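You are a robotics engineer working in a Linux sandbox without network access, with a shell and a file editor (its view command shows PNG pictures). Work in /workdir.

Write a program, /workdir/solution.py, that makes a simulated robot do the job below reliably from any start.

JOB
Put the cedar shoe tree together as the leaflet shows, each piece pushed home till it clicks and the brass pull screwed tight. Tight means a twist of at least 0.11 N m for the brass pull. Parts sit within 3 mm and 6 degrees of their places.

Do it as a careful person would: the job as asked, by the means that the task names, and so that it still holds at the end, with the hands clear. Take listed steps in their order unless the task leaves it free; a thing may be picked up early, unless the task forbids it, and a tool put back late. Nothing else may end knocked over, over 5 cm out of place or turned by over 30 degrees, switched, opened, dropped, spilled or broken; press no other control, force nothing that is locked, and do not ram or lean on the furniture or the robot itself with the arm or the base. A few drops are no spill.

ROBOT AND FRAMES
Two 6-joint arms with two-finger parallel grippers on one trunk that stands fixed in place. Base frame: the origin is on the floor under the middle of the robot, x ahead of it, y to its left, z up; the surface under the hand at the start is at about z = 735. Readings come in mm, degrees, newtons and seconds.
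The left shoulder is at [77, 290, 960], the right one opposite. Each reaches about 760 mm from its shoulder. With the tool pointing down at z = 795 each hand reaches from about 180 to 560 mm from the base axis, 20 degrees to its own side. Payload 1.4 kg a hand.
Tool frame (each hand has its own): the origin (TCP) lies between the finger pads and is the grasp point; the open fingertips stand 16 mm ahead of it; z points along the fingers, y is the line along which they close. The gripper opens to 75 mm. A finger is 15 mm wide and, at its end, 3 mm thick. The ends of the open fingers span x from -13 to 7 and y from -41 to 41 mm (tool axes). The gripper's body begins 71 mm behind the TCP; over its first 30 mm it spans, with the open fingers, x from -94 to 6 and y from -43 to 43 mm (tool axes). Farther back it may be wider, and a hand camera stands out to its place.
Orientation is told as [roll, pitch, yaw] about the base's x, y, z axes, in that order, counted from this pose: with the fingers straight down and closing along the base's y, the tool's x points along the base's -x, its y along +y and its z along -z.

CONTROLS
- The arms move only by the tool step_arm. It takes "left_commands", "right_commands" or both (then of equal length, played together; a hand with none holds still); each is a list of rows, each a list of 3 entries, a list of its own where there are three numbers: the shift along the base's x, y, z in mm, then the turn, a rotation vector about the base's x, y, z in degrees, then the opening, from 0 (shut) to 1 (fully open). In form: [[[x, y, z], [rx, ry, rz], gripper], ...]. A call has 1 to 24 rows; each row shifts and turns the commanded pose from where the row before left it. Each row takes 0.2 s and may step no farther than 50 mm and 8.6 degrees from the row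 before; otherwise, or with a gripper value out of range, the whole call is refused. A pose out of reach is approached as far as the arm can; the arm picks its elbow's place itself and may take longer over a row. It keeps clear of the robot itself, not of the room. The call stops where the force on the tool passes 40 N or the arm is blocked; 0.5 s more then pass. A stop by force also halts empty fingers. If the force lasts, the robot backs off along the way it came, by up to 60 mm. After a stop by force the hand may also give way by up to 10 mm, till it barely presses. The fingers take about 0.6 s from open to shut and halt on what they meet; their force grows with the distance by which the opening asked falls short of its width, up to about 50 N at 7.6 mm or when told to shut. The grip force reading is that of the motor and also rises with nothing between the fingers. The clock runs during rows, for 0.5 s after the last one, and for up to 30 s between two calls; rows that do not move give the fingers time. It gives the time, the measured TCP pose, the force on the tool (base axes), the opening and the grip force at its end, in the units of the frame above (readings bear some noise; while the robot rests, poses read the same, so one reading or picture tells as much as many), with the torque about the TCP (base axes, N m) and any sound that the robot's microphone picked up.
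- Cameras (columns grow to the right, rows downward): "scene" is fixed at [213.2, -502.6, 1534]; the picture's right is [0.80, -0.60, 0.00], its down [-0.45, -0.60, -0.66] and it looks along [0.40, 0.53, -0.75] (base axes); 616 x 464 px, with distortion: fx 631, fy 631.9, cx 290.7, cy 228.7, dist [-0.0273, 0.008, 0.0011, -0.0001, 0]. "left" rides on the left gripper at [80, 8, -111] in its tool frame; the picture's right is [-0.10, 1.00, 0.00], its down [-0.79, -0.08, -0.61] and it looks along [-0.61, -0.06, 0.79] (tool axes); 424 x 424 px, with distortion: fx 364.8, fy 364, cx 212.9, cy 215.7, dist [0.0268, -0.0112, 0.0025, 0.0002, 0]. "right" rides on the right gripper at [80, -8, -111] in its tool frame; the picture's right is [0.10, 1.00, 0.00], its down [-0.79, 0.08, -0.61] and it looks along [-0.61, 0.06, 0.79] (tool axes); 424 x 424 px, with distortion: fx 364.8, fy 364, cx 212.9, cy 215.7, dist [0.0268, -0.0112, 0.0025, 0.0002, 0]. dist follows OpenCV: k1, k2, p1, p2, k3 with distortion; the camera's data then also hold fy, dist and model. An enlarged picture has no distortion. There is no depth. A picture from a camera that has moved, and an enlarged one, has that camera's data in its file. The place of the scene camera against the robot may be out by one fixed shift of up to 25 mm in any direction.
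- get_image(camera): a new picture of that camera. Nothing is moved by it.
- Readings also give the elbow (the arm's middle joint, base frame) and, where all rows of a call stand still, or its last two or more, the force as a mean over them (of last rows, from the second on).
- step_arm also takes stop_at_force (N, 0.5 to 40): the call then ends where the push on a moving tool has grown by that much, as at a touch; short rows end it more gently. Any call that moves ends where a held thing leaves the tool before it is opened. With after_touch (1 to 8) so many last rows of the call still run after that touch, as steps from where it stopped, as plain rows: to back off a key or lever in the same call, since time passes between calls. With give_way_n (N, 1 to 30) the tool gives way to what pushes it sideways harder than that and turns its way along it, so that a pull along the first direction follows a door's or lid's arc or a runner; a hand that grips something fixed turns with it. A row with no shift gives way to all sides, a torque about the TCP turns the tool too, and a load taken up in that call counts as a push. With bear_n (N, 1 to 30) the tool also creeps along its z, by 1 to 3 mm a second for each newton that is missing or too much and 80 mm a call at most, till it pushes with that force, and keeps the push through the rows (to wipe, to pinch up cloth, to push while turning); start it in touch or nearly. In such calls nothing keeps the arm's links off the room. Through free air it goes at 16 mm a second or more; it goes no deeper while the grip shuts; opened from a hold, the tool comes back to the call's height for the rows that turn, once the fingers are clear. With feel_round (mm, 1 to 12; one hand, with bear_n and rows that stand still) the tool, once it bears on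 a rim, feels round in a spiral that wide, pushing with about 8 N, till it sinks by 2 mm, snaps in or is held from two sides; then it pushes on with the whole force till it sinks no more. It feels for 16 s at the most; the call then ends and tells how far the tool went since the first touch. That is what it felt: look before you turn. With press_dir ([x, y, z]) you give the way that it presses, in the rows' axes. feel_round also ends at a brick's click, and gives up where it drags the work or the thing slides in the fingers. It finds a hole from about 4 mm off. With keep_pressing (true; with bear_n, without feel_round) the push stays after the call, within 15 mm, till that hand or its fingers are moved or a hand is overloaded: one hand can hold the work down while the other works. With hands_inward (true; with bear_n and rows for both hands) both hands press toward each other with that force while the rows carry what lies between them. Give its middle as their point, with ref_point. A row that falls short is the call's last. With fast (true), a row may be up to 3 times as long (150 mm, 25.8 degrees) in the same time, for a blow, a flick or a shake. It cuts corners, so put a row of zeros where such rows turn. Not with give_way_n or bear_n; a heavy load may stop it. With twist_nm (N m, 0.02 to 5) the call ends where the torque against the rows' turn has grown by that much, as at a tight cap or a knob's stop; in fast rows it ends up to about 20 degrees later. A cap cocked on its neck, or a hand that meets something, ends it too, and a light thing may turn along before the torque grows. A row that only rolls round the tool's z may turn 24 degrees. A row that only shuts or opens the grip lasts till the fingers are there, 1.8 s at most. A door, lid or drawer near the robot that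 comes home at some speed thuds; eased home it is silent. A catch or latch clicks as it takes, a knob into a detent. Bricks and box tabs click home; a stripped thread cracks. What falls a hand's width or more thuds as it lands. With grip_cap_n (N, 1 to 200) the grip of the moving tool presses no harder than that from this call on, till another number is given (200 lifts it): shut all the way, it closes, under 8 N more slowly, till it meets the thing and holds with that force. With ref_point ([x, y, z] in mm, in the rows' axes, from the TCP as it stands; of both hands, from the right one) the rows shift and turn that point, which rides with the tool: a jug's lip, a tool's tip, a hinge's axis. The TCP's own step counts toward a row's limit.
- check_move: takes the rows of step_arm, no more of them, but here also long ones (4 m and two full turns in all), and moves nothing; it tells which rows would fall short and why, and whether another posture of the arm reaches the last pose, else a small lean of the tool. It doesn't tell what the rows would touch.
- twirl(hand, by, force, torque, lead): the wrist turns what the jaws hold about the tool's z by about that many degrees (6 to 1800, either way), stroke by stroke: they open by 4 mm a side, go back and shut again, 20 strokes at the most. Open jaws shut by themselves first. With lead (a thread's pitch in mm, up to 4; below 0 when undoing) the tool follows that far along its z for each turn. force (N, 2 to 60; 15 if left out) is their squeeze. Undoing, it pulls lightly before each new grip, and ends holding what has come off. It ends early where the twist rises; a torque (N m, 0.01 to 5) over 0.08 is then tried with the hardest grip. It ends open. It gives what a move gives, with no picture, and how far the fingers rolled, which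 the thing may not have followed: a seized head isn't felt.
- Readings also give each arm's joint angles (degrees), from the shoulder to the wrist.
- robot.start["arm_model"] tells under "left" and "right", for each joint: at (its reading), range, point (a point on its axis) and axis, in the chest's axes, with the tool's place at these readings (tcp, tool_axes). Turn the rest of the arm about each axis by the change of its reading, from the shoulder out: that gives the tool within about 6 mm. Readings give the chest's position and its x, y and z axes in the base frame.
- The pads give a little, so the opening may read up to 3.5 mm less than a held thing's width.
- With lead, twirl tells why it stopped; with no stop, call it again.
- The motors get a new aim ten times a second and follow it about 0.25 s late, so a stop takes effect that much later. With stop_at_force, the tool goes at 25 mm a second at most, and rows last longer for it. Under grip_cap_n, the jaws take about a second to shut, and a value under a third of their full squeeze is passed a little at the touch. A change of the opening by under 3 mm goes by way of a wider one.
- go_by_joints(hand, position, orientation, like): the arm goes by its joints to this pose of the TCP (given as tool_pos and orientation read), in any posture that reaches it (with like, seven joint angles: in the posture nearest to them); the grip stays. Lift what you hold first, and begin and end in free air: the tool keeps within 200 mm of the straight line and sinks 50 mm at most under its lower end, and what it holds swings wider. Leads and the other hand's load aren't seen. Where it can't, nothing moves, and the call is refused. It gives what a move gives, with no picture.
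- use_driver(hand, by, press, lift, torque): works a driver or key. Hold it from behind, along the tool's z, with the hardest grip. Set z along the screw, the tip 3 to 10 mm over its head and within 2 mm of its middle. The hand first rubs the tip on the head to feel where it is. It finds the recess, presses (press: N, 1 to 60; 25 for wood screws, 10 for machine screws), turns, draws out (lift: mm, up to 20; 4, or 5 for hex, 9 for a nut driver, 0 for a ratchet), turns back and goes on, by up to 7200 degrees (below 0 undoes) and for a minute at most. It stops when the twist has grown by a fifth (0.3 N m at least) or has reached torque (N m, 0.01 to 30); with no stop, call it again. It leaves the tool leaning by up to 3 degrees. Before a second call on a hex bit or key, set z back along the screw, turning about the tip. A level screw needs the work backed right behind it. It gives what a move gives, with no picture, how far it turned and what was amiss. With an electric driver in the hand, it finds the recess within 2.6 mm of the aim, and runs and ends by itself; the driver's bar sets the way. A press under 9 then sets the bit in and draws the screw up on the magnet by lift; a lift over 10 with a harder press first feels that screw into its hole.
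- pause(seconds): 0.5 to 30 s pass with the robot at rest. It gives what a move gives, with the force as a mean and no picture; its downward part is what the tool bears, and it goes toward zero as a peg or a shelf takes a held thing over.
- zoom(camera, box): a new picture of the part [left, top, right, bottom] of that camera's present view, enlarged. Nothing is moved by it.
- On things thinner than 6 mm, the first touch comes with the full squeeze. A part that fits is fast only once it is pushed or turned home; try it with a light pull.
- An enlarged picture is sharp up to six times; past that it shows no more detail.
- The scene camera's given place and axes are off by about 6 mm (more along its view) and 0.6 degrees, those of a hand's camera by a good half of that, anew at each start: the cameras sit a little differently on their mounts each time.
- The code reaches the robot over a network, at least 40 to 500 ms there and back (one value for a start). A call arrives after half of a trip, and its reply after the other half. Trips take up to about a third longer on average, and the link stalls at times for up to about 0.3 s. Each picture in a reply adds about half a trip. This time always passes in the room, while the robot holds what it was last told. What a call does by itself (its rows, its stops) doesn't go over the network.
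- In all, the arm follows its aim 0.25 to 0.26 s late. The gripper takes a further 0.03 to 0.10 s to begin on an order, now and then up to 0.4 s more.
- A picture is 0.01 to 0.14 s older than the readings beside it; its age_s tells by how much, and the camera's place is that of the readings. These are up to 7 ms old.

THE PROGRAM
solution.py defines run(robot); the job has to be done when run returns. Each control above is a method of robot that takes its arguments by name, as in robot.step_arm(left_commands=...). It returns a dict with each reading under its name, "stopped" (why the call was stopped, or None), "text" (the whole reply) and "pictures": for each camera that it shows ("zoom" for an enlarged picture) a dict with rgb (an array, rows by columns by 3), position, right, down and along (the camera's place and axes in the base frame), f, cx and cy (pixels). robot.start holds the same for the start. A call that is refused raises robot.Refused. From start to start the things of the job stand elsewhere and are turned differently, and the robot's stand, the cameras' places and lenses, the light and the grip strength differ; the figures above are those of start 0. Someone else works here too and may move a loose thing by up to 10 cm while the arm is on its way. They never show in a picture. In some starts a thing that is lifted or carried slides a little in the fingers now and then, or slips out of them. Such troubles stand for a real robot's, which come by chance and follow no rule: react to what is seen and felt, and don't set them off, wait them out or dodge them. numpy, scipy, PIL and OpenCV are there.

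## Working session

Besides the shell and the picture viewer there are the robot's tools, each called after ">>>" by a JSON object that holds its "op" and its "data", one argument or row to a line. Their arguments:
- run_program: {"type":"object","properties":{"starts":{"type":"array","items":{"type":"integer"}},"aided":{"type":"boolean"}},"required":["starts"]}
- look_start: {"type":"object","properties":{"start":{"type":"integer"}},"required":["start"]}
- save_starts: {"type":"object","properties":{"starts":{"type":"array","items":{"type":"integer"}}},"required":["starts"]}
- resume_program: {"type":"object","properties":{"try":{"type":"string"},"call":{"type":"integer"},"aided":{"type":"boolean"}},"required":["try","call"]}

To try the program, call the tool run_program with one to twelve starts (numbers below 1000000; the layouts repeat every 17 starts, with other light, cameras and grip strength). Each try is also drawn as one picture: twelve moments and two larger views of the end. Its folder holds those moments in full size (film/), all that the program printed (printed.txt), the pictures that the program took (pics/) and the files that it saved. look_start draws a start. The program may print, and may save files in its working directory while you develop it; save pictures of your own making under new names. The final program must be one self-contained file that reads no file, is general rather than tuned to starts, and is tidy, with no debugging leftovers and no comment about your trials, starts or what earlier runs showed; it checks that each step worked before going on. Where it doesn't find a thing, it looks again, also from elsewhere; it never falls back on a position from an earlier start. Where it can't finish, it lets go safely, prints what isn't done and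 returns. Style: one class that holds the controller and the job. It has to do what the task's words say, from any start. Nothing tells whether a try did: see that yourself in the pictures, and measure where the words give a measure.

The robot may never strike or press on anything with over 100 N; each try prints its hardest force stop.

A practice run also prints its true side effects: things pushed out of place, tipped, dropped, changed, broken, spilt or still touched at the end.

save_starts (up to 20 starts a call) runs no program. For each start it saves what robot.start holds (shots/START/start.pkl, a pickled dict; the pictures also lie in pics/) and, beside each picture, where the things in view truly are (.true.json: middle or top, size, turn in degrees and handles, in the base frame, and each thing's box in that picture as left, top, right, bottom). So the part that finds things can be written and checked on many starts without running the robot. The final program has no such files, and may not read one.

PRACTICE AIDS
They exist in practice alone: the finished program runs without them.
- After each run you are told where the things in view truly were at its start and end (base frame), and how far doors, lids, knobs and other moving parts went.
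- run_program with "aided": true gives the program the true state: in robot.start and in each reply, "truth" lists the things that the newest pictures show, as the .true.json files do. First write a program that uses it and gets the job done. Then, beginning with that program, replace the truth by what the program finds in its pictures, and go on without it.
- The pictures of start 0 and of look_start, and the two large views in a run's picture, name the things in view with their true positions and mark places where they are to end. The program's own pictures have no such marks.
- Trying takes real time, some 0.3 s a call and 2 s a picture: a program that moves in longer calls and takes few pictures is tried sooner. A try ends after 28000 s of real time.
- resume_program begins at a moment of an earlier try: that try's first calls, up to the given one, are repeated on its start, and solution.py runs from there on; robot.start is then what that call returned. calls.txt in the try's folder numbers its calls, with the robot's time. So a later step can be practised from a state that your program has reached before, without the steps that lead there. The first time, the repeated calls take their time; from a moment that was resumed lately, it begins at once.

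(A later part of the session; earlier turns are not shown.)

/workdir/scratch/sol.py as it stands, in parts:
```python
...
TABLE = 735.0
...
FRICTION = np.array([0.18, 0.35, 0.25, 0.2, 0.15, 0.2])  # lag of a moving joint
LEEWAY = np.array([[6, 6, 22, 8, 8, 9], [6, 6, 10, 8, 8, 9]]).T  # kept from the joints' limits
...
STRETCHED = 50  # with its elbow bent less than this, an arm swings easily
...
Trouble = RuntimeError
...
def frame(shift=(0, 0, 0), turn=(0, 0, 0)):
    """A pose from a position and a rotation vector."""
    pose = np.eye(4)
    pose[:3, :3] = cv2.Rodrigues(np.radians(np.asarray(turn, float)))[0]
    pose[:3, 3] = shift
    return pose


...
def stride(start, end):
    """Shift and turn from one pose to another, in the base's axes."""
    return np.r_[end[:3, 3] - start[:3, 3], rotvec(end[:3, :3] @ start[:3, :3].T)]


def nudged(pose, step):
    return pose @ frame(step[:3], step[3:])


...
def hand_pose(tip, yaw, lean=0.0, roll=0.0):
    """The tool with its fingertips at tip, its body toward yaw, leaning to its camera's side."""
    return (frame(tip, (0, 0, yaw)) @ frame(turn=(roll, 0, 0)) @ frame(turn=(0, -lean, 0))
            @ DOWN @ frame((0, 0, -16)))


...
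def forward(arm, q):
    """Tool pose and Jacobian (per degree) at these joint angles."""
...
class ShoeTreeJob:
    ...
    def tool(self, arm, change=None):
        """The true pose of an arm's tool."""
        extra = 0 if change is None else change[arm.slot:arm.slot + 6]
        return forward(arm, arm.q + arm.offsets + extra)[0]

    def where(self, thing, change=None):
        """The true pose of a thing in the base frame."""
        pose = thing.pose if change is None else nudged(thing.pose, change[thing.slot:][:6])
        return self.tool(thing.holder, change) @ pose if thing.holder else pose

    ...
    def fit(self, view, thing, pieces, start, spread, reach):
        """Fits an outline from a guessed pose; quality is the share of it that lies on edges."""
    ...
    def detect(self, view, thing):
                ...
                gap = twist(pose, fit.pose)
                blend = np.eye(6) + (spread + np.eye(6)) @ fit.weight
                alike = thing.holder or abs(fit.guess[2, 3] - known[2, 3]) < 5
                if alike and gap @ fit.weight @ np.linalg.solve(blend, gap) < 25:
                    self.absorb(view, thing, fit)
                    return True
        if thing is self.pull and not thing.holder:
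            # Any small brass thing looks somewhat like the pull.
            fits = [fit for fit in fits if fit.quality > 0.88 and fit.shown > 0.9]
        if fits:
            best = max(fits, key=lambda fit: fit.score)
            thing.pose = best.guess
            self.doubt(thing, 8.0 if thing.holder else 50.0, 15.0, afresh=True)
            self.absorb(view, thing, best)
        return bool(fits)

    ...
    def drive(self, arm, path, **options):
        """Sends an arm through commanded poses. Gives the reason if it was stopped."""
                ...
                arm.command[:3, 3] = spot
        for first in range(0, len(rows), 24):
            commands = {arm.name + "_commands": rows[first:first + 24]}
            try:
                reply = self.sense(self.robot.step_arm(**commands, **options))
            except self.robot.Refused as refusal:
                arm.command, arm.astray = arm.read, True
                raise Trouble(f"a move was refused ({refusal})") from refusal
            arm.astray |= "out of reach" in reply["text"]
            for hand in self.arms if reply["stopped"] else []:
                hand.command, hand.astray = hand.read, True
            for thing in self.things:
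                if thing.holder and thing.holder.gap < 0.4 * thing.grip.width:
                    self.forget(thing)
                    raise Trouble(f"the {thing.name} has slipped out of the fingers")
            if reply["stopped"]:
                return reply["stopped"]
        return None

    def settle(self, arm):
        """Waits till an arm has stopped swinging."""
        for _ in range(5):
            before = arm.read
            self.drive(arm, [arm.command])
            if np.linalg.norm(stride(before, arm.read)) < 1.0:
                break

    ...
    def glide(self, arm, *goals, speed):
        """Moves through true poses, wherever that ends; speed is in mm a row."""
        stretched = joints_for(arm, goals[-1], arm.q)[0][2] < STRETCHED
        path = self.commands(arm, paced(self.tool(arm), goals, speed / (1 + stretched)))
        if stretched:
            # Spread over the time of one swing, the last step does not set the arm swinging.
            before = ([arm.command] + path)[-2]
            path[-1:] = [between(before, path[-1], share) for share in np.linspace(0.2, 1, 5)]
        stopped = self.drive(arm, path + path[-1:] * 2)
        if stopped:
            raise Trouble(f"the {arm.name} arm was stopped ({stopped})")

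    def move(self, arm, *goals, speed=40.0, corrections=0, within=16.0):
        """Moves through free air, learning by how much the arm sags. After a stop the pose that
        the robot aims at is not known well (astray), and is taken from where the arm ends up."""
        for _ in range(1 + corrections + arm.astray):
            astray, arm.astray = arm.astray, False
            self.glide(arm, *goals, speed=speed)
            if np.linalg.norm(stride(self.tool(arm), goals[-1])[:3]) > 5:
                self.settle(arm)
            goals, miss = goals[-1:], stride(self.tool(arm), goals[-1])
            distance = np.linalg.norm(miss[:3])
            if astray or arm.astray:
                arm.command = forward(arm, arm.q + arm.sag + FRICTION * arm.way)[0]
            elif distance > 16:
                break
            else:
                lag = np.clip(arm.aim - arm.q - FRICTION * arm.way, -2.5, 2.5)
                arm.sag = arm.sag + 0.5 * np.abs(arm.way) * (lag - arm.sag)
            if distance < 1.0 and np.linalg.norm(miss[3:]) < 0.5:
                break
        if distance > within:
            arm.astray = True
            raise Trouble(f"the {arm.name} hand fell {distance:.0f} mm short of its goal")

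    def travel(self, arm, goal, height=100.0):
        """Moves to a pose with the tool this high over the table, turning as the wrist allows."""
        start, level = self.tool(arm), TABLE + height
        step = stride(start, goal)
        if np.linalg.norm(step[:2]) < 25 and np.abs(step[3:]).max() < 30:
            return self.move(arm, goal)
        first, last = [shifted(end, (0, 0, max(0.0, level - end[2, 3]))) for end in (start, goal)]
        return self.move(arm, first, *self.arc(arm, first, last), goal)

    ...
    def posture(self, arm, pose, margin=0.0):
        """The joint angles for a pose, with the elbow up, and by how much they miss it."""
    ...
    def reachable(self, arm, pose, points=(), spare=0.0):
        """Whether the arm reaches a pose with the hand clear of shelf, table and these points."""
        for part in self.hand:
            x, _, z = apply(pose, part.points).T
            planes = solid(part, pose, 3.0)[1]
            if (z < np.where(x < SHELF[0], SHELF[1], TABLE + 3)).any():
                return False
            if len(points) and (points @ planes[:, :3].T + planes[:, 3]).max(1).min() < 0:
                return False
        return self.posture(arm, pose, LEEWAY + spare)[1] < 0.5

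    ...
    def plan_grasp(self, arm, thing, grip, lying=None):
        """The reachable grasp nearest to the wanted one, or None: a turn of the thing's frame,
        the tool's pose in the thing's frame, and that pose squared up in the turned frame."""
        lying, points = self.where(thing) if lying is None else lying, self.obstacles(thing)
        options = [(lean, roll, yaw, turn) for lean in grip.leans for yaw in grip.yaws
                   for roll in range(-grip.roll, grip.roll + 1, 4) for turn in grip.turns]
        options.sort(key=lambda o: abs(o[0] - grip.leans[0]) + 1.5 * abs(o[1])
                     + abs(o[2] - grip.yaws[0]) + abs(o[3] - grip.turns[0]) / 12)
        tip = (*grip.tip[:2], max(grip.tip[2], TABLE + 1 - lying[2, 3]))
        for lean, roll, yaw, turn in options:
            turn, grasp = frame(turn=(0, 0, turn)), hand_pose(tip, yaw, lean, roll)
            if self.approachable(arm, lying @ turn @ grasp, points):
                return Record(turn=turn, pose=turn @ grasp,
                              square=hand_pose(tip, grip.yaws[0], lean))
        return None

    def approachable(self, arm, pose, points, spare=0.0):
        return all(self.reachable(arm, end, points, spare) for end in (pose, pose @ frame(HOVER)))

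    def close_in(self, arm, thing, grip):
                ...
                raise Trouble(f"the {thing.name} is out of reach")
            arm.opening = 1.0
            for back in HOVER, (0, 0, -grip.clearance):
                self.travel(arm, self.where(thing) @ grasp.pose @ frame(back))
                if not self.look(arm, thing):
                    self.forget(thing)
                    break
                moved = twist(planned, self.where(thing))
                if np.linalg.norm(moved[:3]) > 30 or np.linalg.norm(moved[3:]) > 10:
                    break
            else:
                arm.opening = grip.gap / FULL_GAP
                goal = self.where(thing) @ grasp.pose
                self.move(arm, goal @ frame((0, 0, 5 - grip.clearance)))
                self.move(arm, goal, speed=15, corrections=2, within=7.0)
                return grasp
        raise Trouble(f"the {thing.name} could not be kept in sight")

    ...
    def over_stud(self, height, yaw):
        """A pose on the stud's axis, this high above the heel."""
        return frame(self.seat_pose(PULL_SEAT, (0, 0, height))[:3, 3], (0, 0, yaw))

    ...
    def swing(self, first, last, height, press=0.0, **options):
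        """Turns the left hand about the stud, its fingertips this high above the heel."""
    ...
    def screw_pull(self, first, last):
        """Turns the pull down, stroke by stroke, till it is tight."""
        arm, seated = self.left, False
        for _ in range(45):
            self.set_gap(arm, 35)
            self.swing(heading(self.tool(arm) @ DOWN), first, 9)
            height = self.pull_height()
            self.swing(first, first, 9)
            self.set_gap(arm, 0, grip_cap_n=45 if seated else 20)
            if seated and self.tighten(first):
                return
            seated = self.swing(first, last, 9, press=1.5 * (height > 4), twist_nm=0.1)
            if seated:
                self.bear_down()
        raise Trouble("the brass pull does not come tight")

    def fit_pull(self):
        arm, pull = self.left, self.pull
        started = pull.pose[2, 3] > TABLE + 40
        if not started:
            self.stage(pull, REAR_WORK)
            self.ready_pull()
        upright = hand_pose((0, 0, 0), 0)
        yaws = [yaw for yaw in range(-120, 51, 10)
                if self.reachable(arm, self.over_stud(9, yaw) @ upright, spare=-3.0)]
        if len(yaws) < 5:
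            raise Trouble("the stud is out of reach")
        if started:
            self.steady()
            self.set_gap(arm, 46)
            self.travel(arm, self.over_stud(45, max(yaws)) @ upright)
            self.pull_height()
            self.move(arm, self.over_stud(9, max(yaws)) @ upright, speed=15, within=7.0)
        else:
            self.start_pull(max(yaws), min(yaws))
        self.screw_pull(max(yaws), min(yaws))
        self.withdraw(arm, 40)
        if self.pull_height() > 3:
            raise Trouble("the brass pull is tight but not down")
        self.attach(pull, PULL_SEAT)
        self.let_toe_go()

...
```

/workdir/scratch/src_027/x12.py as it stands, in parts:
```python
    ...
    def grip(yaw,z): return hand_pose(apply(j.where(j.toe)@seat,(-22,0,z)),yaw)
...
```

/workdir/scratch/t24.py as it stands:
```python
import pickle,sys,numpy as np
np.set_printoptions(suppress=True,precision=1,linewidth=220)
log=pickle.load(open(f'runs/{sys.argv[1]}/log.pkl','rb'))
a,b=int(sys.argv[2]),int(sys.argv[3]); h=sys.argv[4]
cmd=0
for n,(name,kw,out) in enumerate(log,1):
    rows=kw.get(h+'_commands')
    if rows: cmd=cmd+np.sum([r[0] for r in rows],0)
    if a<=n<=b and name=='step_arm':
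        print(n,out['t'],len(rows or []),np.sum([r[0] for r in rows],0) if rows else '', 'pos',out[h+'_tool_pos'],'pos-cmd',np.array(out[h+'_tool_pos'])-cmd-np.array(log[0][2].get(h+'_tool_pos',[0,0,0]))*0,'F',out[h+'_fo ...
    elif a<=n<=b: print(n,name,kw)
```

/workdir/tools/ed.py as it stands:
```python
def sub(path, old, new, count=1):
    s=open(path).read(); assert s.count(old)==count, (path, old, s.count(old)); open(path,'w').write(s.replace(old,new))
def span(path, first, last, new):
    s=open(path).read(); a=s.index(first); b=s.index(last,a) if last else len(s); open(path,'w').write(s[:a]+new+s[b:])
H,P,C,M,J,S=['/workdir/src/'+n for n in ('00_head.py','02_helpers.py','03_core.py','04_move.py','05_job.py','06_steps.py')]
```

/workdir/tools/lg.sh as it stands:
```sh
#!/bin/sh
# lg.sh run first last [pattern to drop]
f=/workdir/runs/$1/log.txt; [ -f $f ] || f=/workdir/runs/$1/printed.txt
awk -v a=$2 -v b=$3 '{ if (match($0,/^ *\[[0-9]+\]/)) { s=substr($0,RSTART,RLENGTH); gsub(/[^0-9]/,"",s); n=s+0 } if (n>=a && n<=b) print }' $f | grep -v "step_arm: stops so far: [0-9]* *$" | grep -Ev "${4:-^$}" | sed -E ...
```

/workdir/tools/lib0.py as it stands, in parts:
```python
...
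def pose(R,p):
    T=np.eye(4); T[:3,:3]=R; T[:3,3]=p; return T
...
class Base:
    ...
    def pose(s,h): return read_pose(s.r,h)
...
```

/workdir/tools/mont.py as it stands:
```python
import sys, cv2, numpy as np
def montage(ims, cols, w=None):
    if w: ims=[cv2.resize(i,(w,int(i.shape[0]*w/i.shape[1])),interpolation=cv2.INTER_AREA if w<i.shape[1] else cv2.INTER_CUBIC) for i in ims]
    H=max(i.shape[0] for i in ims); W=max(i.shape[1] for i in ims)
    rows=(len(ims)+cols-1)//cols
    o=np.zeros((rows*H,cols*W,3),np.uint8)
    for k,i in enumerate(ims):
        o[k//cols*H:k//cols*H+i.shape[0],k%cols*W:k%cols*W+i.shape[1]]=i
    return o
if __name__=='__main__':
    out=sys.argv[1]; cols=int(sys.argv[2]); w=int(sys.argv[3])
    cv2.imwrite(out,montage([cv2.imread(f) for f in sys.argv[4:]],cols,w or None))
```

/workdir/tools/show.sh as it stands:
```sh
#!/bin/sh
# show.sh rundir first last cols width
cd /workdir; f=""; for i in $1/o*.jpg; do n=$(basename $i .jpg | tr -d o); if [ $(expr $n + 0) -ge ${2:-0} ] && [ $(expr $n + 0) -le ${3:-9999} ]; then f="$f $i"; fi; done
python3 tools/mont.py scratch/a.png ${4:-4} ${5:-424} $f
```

```bash
cd /workdir && W=150 tools/lg.sh 027_start17 300 335 "track (right|left) (heel|first|second|brass)[a-z ]*: True" | head -80; echo ......; W=150 tools/lg.sh 027_start17 415 480 "^$" | head -120
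```

```text
[300] move left to [312.4 -8.9 777.4] miss [1.3 -1.5 1.4 -0.3 -0.1 -0.1]
[301] move left to [312.4 -8.9 777.4] miss [-0.3 -0.1 -0.1 -0. -0. -0.1]
[303] thrust 4.0 0.0 -> [-21.8 -0.2 0.9 0. -0.3 0.] F [-0.2, 1.6, -0.3]
[304] thrust 4.0 0.0 -> [-17. 0.6 1.5 -0.1 -0.4 -0.1] F [-1.0, 1.1, 0.7]
[305] thrust 4.0 0.0 -> [-13.2 -0.6 0.5 -0.2 -0.1 -0.1] F [-0.2, 1.2, -0.6]
[306] thrust 4.0 0.0 -> [-9. 0. 0.4 -0.2 -0.1 -0.1] F [-1.4, 1.1, -0.6]
[307] thrust 4.0 0.0 -> [-5.5 -0.2 0. -0.2 -0.1 -0.1] F [-1.3, 2.2, 0.3]
[308] thrust 4.0 0.0 -> [-2.2 -0.1 0.5 -0.3 -0.1 -0.1] F [-0.4, 0.6, 0.3]
[309] thrust 4.0 0.0 -> [0.5 -0.7 0.4 -0.3 -0.2 0.] F [-1.5, 1.7, -0.5]
[310] thrust 4.0 0.0 -> [0.9 -0.9 0.2 -0.5 0.4 0.1] F [-1.0, 2.2, 1.0]
[311] thrust 4.0 1.5 -> [1.5 -1.2 0.8 -0.7 0.5 0.3] F [-0.3, 3.9, 1.9]
 [312] step_arm: heard: snap 
[312] thrust 4.0 3.0 -> [3.2 -1.7 1.2 -0.7 0.2 -0.] F [-0.4, 3.9, 1.0]
[313] thrust 0.0 6.0 -> [4. -1.9 1.7 -0.7 -0.1 -0.] F [1.1, 4.0, 0.4]
[314] thrust 0.0 0.0 -> [2.2 -1.2 0.6 -0.4 0.5 0.] F [0.6, 0.9, 1.7]
[315] gap left 23.8 -> 23.8 force 0.0
[316] move left to [312.1 -17.5 833.2] miss [1.5 -0.8 1.1 -0.3 -0.3 0.2]
[317] move left to [312.5 17.4 858.3] miss [0.2 0.6 0.2 0.3 -0.2 0.2]
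 [318] step_arm: stopped in row 3 (right hand): the held thing left the tool
Trouble with the second tube: the right arm was stopped (stopped in row 3 (right hand): the held thing left the tool
[318] RECOVER
[319] gap right 40.5 -> 40.6 force 0.0
[320] move right to [315.9 -226.5 825.9] miss [-4.8 -6.9 -10.3 -1.1 1.2 -0.6]
[322] move right to [315.9 -226.5 825.9] miss [-0.4 -0.4 -2.2 -0.1 0.3 0.2]
[323] move right to [317.3 -267.8 837.] miss [-1. -0. -0.9 0.3 0.3 0.1]
[324] move right to [283.6 -390. 940.9] miss [0.8 2.1 1. -1.1 0.9 0.7]
[325] move left to [283.6 390. 940.9] miss [2.5 0.4 0.2 -0.7 -0.2 0.3]
[326] move left to [283.6 390. 940.9] miss [0.7 -0.6 0.2 0.1 -0.2 -0.1]
[326] CHECKPOINT heel_block t 495.5
[326] PICK left heel block
[328] move left to [585.2 168.1 845.8] miss [-2.2 1.3 0.9 -0.6 -0.9 -0.1]
[330] move left to [573.5 136.3 819.3] miss [-5.1 1.6 -6.8 0. 0.9 0.2]
[333] move left to [573.6 134.8 814.6] miss [-6. 1.2 -5.8 0.1 0.7 -0.2]
[335] move left to [573.4 117.9 762.2] miss [-6. 3. -4.2 0.4 1. 0.3]
......
 [415] step_arm: heard: snap 
[415] thrust 4.0 3.0 -> [-0.1 -2.5 0.9 -0.6 0.8 -0.9] F [-1.8, 4.8, 2.7]
[416] thrust 0.0 6.0 -> [0.5 -2.7 1.1 -0.6 0.4 -1.] F [-0.1, 3.8, 0.9]
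[417] thrust 0.0 0.0 -> [-2.1 -0.9 0.9 -0.2 0.7 -0.9] F [0.5, -1.4, 1.4]
[418] gap left 67.5 -> 67.4 force 0.1
[419] move left to [299.4 27.9 819.6] miss [4. -4.2 1.1 -0.4 -0.5 0.]
[421] move left to [298.5 57.3 847.] miss [1.6 -1.9 1.6 -0. 0. 0.2]
[422] move right to [313.2 -185.9 816.3] miss [2.7 -0.1 -0.1 0.4 -0.5 -0.2]
[423] move right to [283.6 -390. 940.9] miss [2.1 2.5 1.7 -0.5 0.8 0.4]
[423] CHECKPOINT brass_pull t 657.3
[423] PICK right brass pull
[424] move left to [283.6 390. 940.9] miss [7.6 -3.4 0.9 -0.2 0.8 0.1]
[426] move right to [333.9 -133.6 827.6] miss [3.2 -5.2 0.9 -1.9 -0.4 -0.6]
[428] track right toe block: True q=[0.97] shown=0.48 n=241 [-3. 0.7 4. 0.6 0.4 0.] vs truth [15.4 3.3 0.] 
[428] track right brass pull: True q=[0.96] shown=1.00 n=72 [-0.7 -2.5 -0.1 -0. 0.1 -0.4] 
[429] move right to [369.6 -103.6 796.8] miss [2.6 -7.3 -0.3 -1.7 -0.7 -0.4]
[431] track right toe block: True q=[1.0] shown=0.14 n=68 [0.2 -0.3 -0.7 -0.1 -0. -0.1] vs truth [16.3 5.2 0.] 
[431] track right brass pull: True q=[0.96] shown=1.00 n=77 [0.2 0.3 0.3 0.1 -0.1 0.] 
[432] move right to [371.5 -102.1 792.5] miss [4.9 -4.3 0.2 -1. -1. -0.2]
[434] move right to [386.8 -89.2 757.9] miss [2.3 -2.9 0.5 -0.7 -0.9 -0.]
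[435] move right to [386.8 -89.2 757.9] miss [0.6 -1.9 -0.4 -0.4 -0.2 -0.2]
[436] move right to [386.8 -89.2 757.9] miss [-0.9 -1. -0.5 -0.3 0.2 -0.1]
[437] gap right 0 -> 23.8 force 29.6
[438] track right brass pull held: True q=[0.93] shown=0.72 n=57 [-0.2 0. 0.1 -0. -0.9 0.] 
[438] track right toe block: True q=[1.0] shown=0.08 n=52 [-0.6 -1.3 -0.6 -0.1 0. 0.] vs truth [16.2 4.9 0.] 
[438] PUT brass pull [400. 180. 735.] 40
[440] move right to [394.7 175.5 804.8] miss [8.8 -2.5 -7.4 -0.6 0.5 0.2]
[442] track right brass pull held: True q=[1.0] shown=0.72 n=57 [-0. -0. 0.1 -0. -0.6 0.] 
[443] move right to [394.9 175.7 767.7] miss [5.7 0.6 -0.5 -0.2 -0.4 -0.1]
[445] track right brass pull held: True q=[1.0] shown=0.73 n=58 [0. -0. 0. -0. -0.5 0.] 
[446] move right to [395. 175.8 755.7] miss [6.9 4.8 10.8 1. -1. -0.1]
[447] gap right 39.8 -> 39.7 force 0.0
[448] move right to [379.6 162.6 818.7] miss [6.5 6.1 6.4 1.2 -0.9 0.1]
[450] move right to [356. 143.2 842.3] miss [5.2 4.6 8.9 1.1 -0.8 0.]
[452] track right brass pull: True q=[1.0] shown=1.00 n=77 [3.1 0.2 9.1 0.7 -0.6 -0.2] 
[452] PICK left brass pull
[453] move right to [283.6 -390. 940.9] miss [2.4 9.1 2.6 -0.3 -2. -0.1]
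[455] move left to [385.1 195.7 854.] miss [1.2 0.2 0.2 0.2 0.7 -0.3]
[456] track left brass pull: True q=[0.98] shown=1.00 n=64 [-6.4 3.2 0.9 0.4 0.7 0.] 
[457] move left to [405.6 183.6 804.] miss [0. 0.8 1.6 0.1 0.2 0.1]
[458] track left brass pull: True q=[0.94] shown=1.00 n=67 [-0.5 -0.3 1.3 0.2 -0. -0.] 
[459] move left to [405.7 183.5 799.] miss [-2.4 2.8 -0.8 0.1 0.4 0.1]
[460] move left to [405.7 183.5 759.] miss [-2.2 1.1 2. 0. 0.2 -0.1]
[461] move left to [405.7 183.5 759.] miss [-0. -0.4 1.3 -0.2 -0.2 -0.1]
[462] move left to [405.7 183.5 759.] miss [0.9 0.6 0.7 0.1 -0. 0.3]
[463] gap left 0 -> 23.6 force 30.1
[464] track left brass pull held: True q=[0.98] shown=0.68 n=49 [-0.2 0.1 0.4 0.2 0.8 0.] 
[465] move left to [307.4 7.4 846.1] miss [3. 1.3 0.4 -0.2 2.8 -0.7]
[466] track left brass pull held: True q=[0.98] shown=0.68 n=49 [-0.2 0. 0.5 -0. -0.3 -0.] 
[467] move right to [316.6 -261.2 838.1] miss [0.3 2.9 4.3 1.8 -1.1 -0.9]
[469] track right toe block: True q=[0.84, 0.84] shown=0.98 n=219 [-0.1 -8.3 -4.8 -1.1 0.2 0.4] vs truth [16.6 4.8 0.] 
[469] track right brass pull held: None q=[0.77] shown=0.70 n=30 
[470] move right to [315.8 -214.2 818.] miss [0.3 0.6 2.1 0.9 -0.7 -0.5]
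[471] track right toe block: True q=[0.87] shown=0.94 n=236 [-0.6 2.2 0.7 0.2 0.2 -0.2] vs truth [16.4 4.9 0.] 
[471] track right brass pull held: None q=[0.77] shown=0.71 n=35 
[472] move right to [315.5 -211. 814.1] miss [2.1 0.6 1.9 0.9 -0.2 -0.8]
[473] move right to [314.7 -183.3 778.6] miss [-2.2 0.7 1.7 0.6 -0.2 -0.]
[474] move right to [314.7 -183.3 778.6] miss [-0.9 0.6 1.6 -0.2 -0.1 0.1]
[475] move right to [314.7 -183.3 778.6] miss [2. -0.6 0.3 0.2 -0.3 -0.]
[477] move left to [307.3 7.3 834.6] miss [-0.6 -1.8 5.7 -0.6 2.5 -0.]
[479] move left to [307.3 7.3 834.6] miss [-0.5 -1.7 6.2 -0.1 1.8 0.]
```

```bash
cd /workdir && W=150 tools/lg.sh 027_start17 480 560 "track left toe" | head -90; tools/show.sh runs/027_start17 481 520 4 424; python3 scratch/t24.py 027_start17 290 320 right | cut -c1-200 | tail -14
```

```text
[481] track left brass pull held: True q=[0.98] shown=0.62 n=44 [-0.2 -0. 0.3 -0.1 -0.2 -0.] 
[482] move left to [306.9 8.1 825.3] miss [-0.9 -0.9 7.6 0.2 1.1 -0.2]
[484] move left to [306.9 8.1 825.3] miss [-0.5 0. 7.5 0.5 0.9 -0.]
[486] track left brass pull held: True q=[0.98] shown=0.61 n=43 [-0.1 -0. 0.2 -0. -0.2 -0.] 
[487] move left to [306.9 8.3 822.6] miss [0.5 0.8 6.1 0.8 0.8 0.1]
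[489] move left to [306.9 8.3 822.6] miss [-0.3 -0.5 7.1 0.6 0.6 -0.]
[491] move left to [306.9 8.3 822.6] miss [1.1 0.9 7. 0.6 0.6 0.1]
[493] move left to [306.9 8.3 822.6] miss [-0.4 -0.2 7.1 0.6 0.6 0.1]
[495] move left to [306.9 8.3 811.1] miss [0.5 0.3 8.6 0.6 0.6 0.1]
[496] track left brass pull held: True q=[0.98] shown=0.59 n=42 [-0.1 -0. 0.1 0. -0. 0.] 
[497] move left to [306.3 7.6 824.9] miss [1.2 -0.1 7.3 0.5 0.6 -0.1]
[498] move left to [308.1 9.8 824.9] miss [-0.2 -0.1 7.2 0.6 0.6 0.]
[500] move left to [308.1 9.8 824.9] miss [0.2 0.7 6. 0.6 0.7 -0.]
[502] track left brass pull held: True q=[0.98] shown=0.61 n=43 [-0.1 -0. 0.2 -0. -0.1 -0.] 
[503] move left to [308.2 10. 822.3] miss [0.5 1.5 7.2 0.6 0.6 0.1]
[505] move left to [308.2 10. 822.3] miss [-0.9 0.2 6.6 0.6 0.6 -0.]
[507] move left to [308.2 10. 822.3] miss [-0.5 1.6 4.5 0.9 0.9 0.1]
[508] move left to [308.2 10. 822.3] miss [-1.6 -0.6 6.9 0.6 0.5 -0.3]
[510] move left to [308.2 10. 810.8] miss [-0.7 1. 7.8 0.8 0.9 0.1]
[511] track left brass pull held: True q=[0.89] shown=0.59 n=42 [-0. 0. 0.1 -0. 0. -0.] 
[512] move left to [306.5 10.3 824.7] miss [1.5 -0.5 6.8 0.5 0.5 0.3]
[513] move left to [305.8 7.3 824.7] miss [-0.2 -0.1 7.2 0.7 0.8 0.3]
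[515] move left to [305.8 7.3 824.7] miss [-0.2 0.8 6.9 0.8 0.9 0.1]
[517] track left brass pull held: True q=[0.98] shown=0.61 n=43 [-0. -0. 0.1 -0. -0.1 -0.] 
[518] move left to [305.9 7.3 822.2] miss [0.6 -0.3 7.8 0.7 0.7 0.]
[520] move left to [305.9 7.3 822.2] miss [-0.4 0.1 8. 0.7 0.8 0.]
[522] move left to [305.9 7.3 822.2] miss [0.3 0.1 8.7 0.8 0.8 0.]
[524] move left to [305.9 7.3 822.2] miss [0. -0.1 7.2 0.6 0.6 0.]
[526] move left to [305.9 7.3 810.7] miss [-0.1 0.7 8. 0.5 0.5 0.2]
[527] track left brass pull held: True q=[0.98] shown=0.62 n=44 [-0.1 0. 0.1 0. 0. 0.] 
[528] move left to [305.1 7.4 824.6] miss [1.3 -0.4 7.1 0.4 0.4 -0.1]
[529] move left to [305.6 9.9 824.6] miss [0.5 0. 6.9 0.6 0.6 0.1]
[531] move left to [305.6 9.9 824.6] miss [-1. -0.3 6.7 0.7 0.6 -0.3]
[533] track left brass pull held: True q=[0.98] shown=0.59 n=42 [-0. 0. 0.1 -0. -0.1 -0.] 
[534] move left to [305.6 9.9 822.] miss [-0.2 0.8 7. 0.5 0.6 0.]
[536] move left to [305.6 9.9 822.] miss [-1.7 0.9 4.6 0.8 0.9 0.1]
[538] move left to [305.6 9.9 822.] miss [-0.6 1.3 5.7 0.9 0.8 0.1]
[540] move left to [305.6 9.9 822.] miss [-0.8 0.4 7.7 0.7 0.7 -0.3]
[542] move left to [305.6 9.9 810.5] miss [-0.5 0.5 8.3 0.8 0.8 0.]
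[543] track left brass pull held: True q=[0.97] shown=0.59 n=42 [0. 0. 0. 0. -0. -0.] 
[544] move left to [303.9 9.9 824.5] miss [0.8 -0.8 6.8 0.5 0.5 -0.1]
[545] move left to [308.3 7.6 824.5] miss [-0.1 0.2 6.8 0.7 0.7 0.2]
[547] move left to [308.3 7.6 824.5] miss [-0.9 0.5 6.2 0.7 0.7 -0.]
[549] track left brass pull held: True q=[0.98] shown=0.61 n=43 [-0.1 -0. 0.1 -0. -0. 0.] 
[550] move left to [308.4 7.7 822.] miss [0.4 0.8 5. 0.6 0.8 -0.1]
[552] move left to [308.4 7.7 822.] miss [-0. -0.9 7.2 0.7 0.7 0.1]
[554] move left to [308.4 7.7 822.] miss [0.9 0.1 8.6 0.6 0.6 0.1]
[556] move left to [308.4 7.7 822.] miss [-0.9 -0.6 7.8 0.7 0.7 -0.3]
[558] move left to [308.4 7.7 810.5] miss [0.6 0.1 8.8 0.5 0.6 0.1]
[559] track left brass pull held: True q=[0.95] shown=0.59 n=42 [-0.1 -0. 0.1 0. 0.1 0.] 
[560] move left to [308.1 7.5 824.4] miss [0.9 -0.3 6.8 0.5 0.5 -0.1]
307 461.4 0  pos [300.1, -194.7, 762.5] pos-cmd [ 597.3  -71.8 1015. ] F [-0.1, -0.7, 8.7] q [12.4, 19.3, 0.0, 140.2]
308 462.8 0  pos [300.1, -194.7, 762.5] pos-cmd [ 597.3  -71.8 1015. ] F [0.1, 0.3, 7.8] q [12.4, 19.3, 0.0, 140.2]
309 464.1 0  pos [300.1, -194.7, 762.4] pos-cmd [ 597.3  -71.8 1014.9] F [0.0, -0.5, 8.2] q [12.4, 19.3, 0.0, 140.2]
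310 465.5 0  pos [300.1, -194.7, 762.4] pos-cmd [ 597.3  -71.8 1014.9] F [0.6, -0.7, 7.9] q [12.4, 19.3, 0.0, 140.2]
311 466.9 0  pos [300.1, -194.7, 762.4] pos-cmd [ 597.3  -71.8 1014.9] F [0.0, -1.0, 8.3] q [12.4, 19.3, 0.0, 140.2]
312 468.3 0  pos [300.2, -194.8, 762.4] pos-cmd [ 597.4  -71.9 1014.9] F [0.3, -1.9, 9.6] q [12.4, 19.3, 0.0, 140.2]
313 469.7 0  pos [300.2, -194.9, 762.4] pos-cmd [ 597.4  -72.  1014.9] F [-0.1, -1.6, 10.4] q [12.4, 19.3, 0.0, 140.2]
314 471.1 0  pos [300.2, -194.9, 762.4] pos-cmd [ 597.4  -72.  1014.9] F [-0.2, -1.3, 10.1] q [12.4, 19.3, 0.0, 140.2]
315 472.3 0  pos [300.2, -194.9, 762.5] pos-cmd [ 597.4  -72.  1015. ] F [0.1, -0.4, 8.3] q [12.4, 19.3, 0.0, 140.2]
316 474.5 0  pos [300.2, -194.9, 762.5] pos-cmd [ 597.4  -72.  1015. ] F [-0.4, -0.1, 9.1] q [12.4, 19.3, 0.0, 140.2]
317 476.2 0  pos [300.2, -194.8, 762.5] pos-cmd [ 597.4  -71.9 1015. ] F [-0.2, 0.6, 7.9] q [12.4, 19.3, 0.0, 140.2]
318 477.3 7 [22.7  9.8 58.1] pos [300.2, -194.5, 773.0] pos-cmd [574.7 -81.4 967.4] F [0.2, -0.9, 1.6] q [12.3, 17.1, 0.0, 139.8]
319 478.5 2 [0. 0. 0.] pos [300.0, -195.3, 772.4] pos-cmd [574.5 -82.2 966.8] F [0.2, 0.6, -0.5] q [12.1, 17.0, 0.0, 140.0]
320 480.5 7 [ -3.9 -42.   39.7] pos [295.7, -236.2, 810.7] pos-cmd [574.1 -81.1 965.4] F [1.4, 0.7, 0.2] q [3.3, 10.3, 0.0, 136.1]
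```

View /workdir/scratch/a.png

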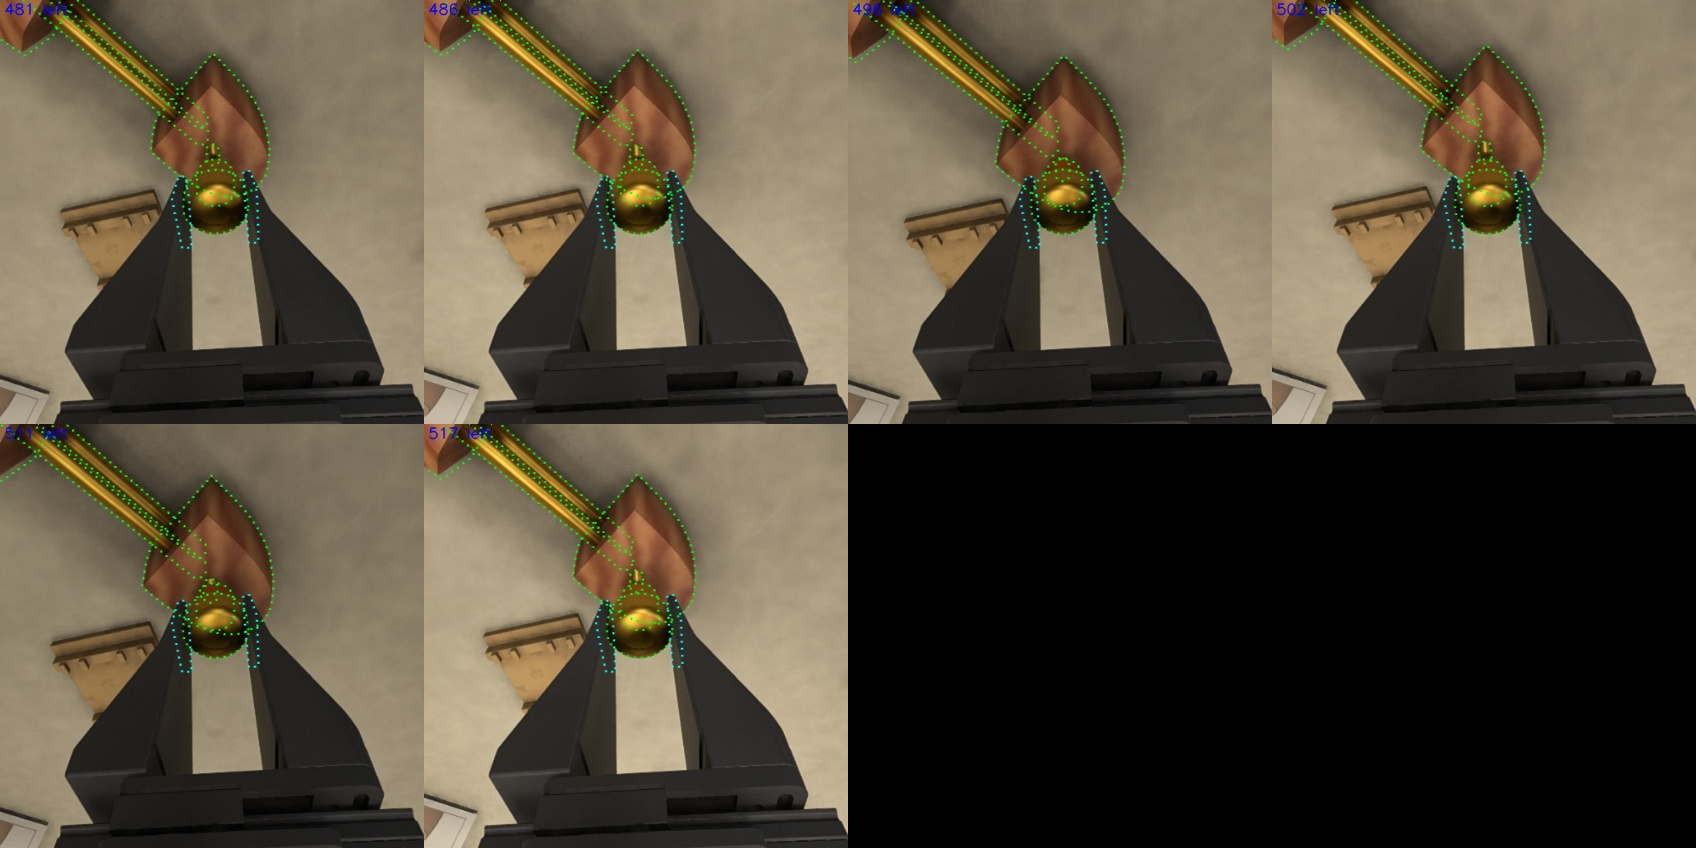

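```bash
cd /workdir && cat > scratch/e50.py <<'E'
import sys; sys.path.insert(0,'tools')
from ed import *
sub(P,'''def nudged(pose, step):''','''def apart(first, second):
    return np.linalg.norm(first[:3, 3] - second[:3, 3])


def nudged(pose, step):''')
sub(C,'''            fits = [fit for fit in fits if fit.quality > 0.88 and fit.shown > 0.9]
''','''            fits = [fit for fit in fits if fit.quality > 0.88 and fit.shown > 0.9
                    and (fit.guess[2, 2] > 0.9 or fit.pose[2, 3] < 520)]
''')
sub(M,'''            arm.astray |= "out of reach" in reply["text"]
''','')
sub(M,'''            if reply["stopped"]:
                return reply["stopped"]
        return None
''','''            if "out of reach" in reply["text"]:
                arm.command, arm.astray = arm.read, True
            if reply["stopped"] or "out of reach" in reply["text"]:
                return reply["stopped"]
        return None
''')
span(M,'''        stopped = self.drive(arm, path + path[-1:] * 2)''','''    def travel(''','''        stopped = self.drive(arm, path + path[-1:] * 2)
        if stopped and "left the tool" not in stopped:
            raise Trouble(f"the {arm.name} arm was stopped ({stopped})")

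    def move(self, arm, *goals, speed=40.0, corrections=0, may_touch=False):
        """Moves through free air, learning by how much the arm sags. After a stop or a wide miss
        (astray), the pose that the robot aims at is taken anew from where the arm has ended up."""
        for count in range(corrections + 3):
            self.glide(arm, *goals, speed=speed)
            if apart(self.tool(arm), goals[-1]) > 5:
                self.settle(arm)
            misses = [apart(self.tool(arm), goal) for goal in goals]
            wide, lag = misses[-1] > 6, arm.aim - arm.q - FRICTION * arm.way
            if wide and may_touch:
                break
            if arm.astray or wide or np.abs(lag).max() > 3:
                arm.sag, arm.astray = arm.sag / 2, False
                arm.command = forward(arm, arm.q + arm.sag + FRICTION * arm.way)[0]
            else:
                arm.sag = arm.sag + 0.5 * np.abs(arm.way) * (lag - arm.sag)
            there = misses[-1] < 1 and np.linalg.norm(stride(self.tool(arm), goals[-1])[3:]) < 0.5
            if there or (count >= corrections and not wide) or (goals[1:] and min(misses) > 30):
                break
            goals = goals[1 + np.argmin(misses):] or goals[-1:]
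        if misses[-1] > (10 if may_touch else 16):
            raise Trouble(f"the {arm.name} hand fell {misses[-1]:.0f} mm short of its goal")

''')
sub(M,'''        return self.posture(arm, pose, LEEWAY + spare)[1] < 0.5''','''        return self.posture(arm, pose, LEEWAY + spare + np.outer(arm.offsets, (1, -1)))[1] < 0.5''')
span(J,'''        options = [(lean, roll, yaw, turn) for lean''','''    def approachable(''','''        options = [(abs(lean - grip.leans[0]) + 1.5 * abs(roll) + abs(yaw - grip.yaws[0])
                    + abs(turn - grip.turns[0]) / 12, lean, roll, yaw, turn)
                   for lean, yaw, turn in product(grip.leans, grip.yaws, grip.turns)
                   for roll in range(-grip.roll, grip.roll + 1, 4)]
        tip, best = (*grip.tip[:2], max(grip.tip[2], TABLE + 1 - lying[2, 3])), None
        for cost, lean, roll, yaw, turn in sorted(options):
            if best and cost >= best.cost:
                break
            turn, grasp = frame(turn=(0, 0, turn)), hand_pose(tip, yaw, lean, roll)
            if self.approachable(arm, lying @ turn @ grasp, points):
                cost += 0.7 * max(0.0, STRETCHED - self.posture(arm, lying @ turn @ grasp)[0][2])
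                if not best or cost < best.cost:
                    best = Record(cost=cost, turn=turn, pose=turn @ grasp,
                                  square=hand_pose(tip, grip.yaws[0], lean))
        return best

''')
sub(J,'''                if np.linalg.norm(moved[:3]) > 30 or np.linalg.norm(moved[3:]) > 10:
                    break
''','''                if (np.linalg.norm(moved[:3]) > 30 or np.linalg.norm(moved[3:]) > 10
                        or not self.reachable(arm, self.where(thing) @ grasp.pose, spare=-3.0)):
                    break
''')
sub(J,'speed=15, corrections=2, within=7.0)','speed=15, corrections=2, may_touch=True)')
sub(S,'speed=15, within=7.0)','speed=15, may_touch=True)')
sub(S,'''            self.swing(first, first, 9)
''','''            self.move(arm, self.over_stud(9, first) @ hand_pose((0, 0, 0), 0), may_touch=True)
''')
E
python3 scratch/e50.py && grep -n "within=" src/0*.py; cat scratch/t13.py
```

```text
__import__('sys').path.insert(0,'tools'); __import__('sys').path.insert(0,'scratch')
import io,contextlib
with contextlib.redirect_stdout(io.StringIO()): from t2 import *
f=lambda p:None if p is None else (int(p[0,3]),int(p[1,3]),round(heading(p)))
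class Dry(ShoeTreeJob):
    def pick(s,arm,thing,grip=None):
        G=s.plan_grasp(arm,thing,grip or thing.grip); s.notes.append(f'{arm.name[0]}:{thing.name.split()[0]}'+('NONE!' if G is None else str(np.round(twist(G.square,inverse(G.turn)@G.pose)[3:]).astype(int).tolist()).replace(' ','').replace('[0,0,0]','')))
    def put_down(s,thing,pose): s.lay(thing,pose); s.notes.append(str(f(pose)).replace(' ',''))
def layout(s):
    P=truth(s); j=Dry(Fake(pickle.load(open(f'shots/{s}/start.pkl','rb')))); j.notes=[]
    j.toe.pose,j.wing.pose,j.heel.pose,j.pull.pose=P['toe'],P['wing'],P['heel'],on_table(*P['pull'][:2,3],0)
    for t,y in zip(j.tubes,(20,-20)):
        R=P['rest']; R=R if heading(R)<0 else R@frame(turn=(0,0,180)); t.pose=R@frame((0,y,18)); j.beds[t.name]=apply(t.pose,BED)
    T={}
    for c in('scene','left','right'):
        for t in json.load(open(f'shots/{s}/pics/000_{c}.true.json'))['things']: T[t['name']]=t
    for n,t in T.items():
        if n in('pin block','tie bar','knurled nut','tube rest'):
            c,z=t['centre'],t['size']; j.surveyed|=room(on_table(c[0],c[1],t['yaw']),[(-z[0]/2,z[0]/2,-z[1]/2,z[1]/2)],CELLS)<0
    return j
def dry(j):
    j.stage(j.wing,WING_WORK); j.pick(j.right,j.wing); j.attach(j.wing,WING_SEAT); j.toe.grip=PAIR_GRIP
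    for t,q in list(zip(j.tubes,TUBE_SEATS))+[(j.heel,HEEL_SEAT)]:
        j.stage(t,REAR_WORK); j.pick(j.left,t); j.attach(t,q)
        if j.plan_grasp(j.right,j.toe,STEADY_GRIP) is None: j.notes.append('STEADY NONE!')
if __name__=='__main__':
  for s in range(17):
    j=layout(s); t0=time.time()
    try:
        dry(j); j.stage(j.pull,REAR_WORK); j.ready_pull(); j.pick(j.left,j.pull)
        yaws=[yaw for yaw in range(-120,51,10) if j.reachable(j.left,j.over_stud(9,yaw)@hand_pose((0,0,0),0),spare=-3)]; j.notes.append(f'{min(yaws)}..{max(yaws)}')
    except Trouble as e: j.notes.append(str(e))
    print(s,*j.notes,round(time.time()-t0,1))
```

```bash
cd /workdir && python3 - <<'E'
import sys; sys.path.insert(0,'tools')
from ed import *
sub(M,'if wide and may_touch:','if wide and may_touch and not arm.astray:')
E
timeout 550 python3 scratch/t13.py | cut -c1-230
```

```text
0 r:toe (296,-80,-90) r:side l:first l:second l:heel[-8,0,2] r:brass (384,160,40) l:brass -120..50 0.9
1 r:toe (328,180,-90) r:side l:first l:second l:heel r:brass (432,100,-10) l:brass -120..50 1.5
2 r:toe (328,-80,-90) r:side l:first[-4,0,1] l:second l:heel r:brass (416,20,20) l:brass -120..50 0.8
3 r:toe[4,0,-1] (304,-100,-90) r:side l:first l:second l:heel r:brass (416,-20,40) l:brass -120..50 0.8
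4 r:toe (328,-80,-90) r:side l:first[-8,0,3] l:second l:heel r:brass (408,60,20) l:brass -120..50 0.9
5 r:toe (304,180,-90) r:side l:first l:second l:heel r:brass (408,120,-10) l:brass -120..50 2.4
6 r:toe (320,-140,-98) r:side[4,0,11] l:first[-2,0,-6] l:second[-2,0,-6] l:heel r:brass (416,0,20) l:brass -120..50 2.1
7 r:toe[7,0,-3] (312,-100,-90) r:side[3,0,12] l:first l:second l:heel[-1,0,-6] r:brass (408,120,20) l:brass -120..50 1.1
8 r:toe[4,0,-1] (328,-80,-90) r:side[4,0,11] l:first[-19,0,7] l:second[-11,0,4] l:heel[-8,0,2] r:brass (432,0,20) l:brass -120..50 1.9
9 r:toe (304,40,-90) r:side l:first l:second l:heel r:brass (400,-60,60) l:brass -120..50 0.9
10 r:toe (328,160,-90) r:side l:first l:second l:heel r:brass (432,20,20) l:brass -120..50 0.7
11 r:toe[7,0,-3] (328,-80,-90) r:side l:first[-4,0,1] l:second l:heel r:brass (400,80,50) l:brass -120..50 0.9
12 r:toe (312,-80,-90) r:side l:first l:second l:heel r:brass (400,100,40) l:brass -120..50 0.8
13 r:toe (328,-80,-90) r:side[1,0,6] l:first[-8,0,3] l:second l:heel r:brass (408,60,20) l:brass -120..50 1.1
14 r:toe (296,-80,-90) r:side l:first l:second l:heel r:brass (408,140,20) l:brass -120..50 0.8
15 r:toe (328,180,-90) r:side l:first l:second l:heel[-11,1,-9] r:brass (448,60,20) l:brass -120..50 1.4
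16 r:toe (320,160,-90) r:side l:first l:second l:heel r:brass (432,120,20) l:brass -120..50 0.9
```

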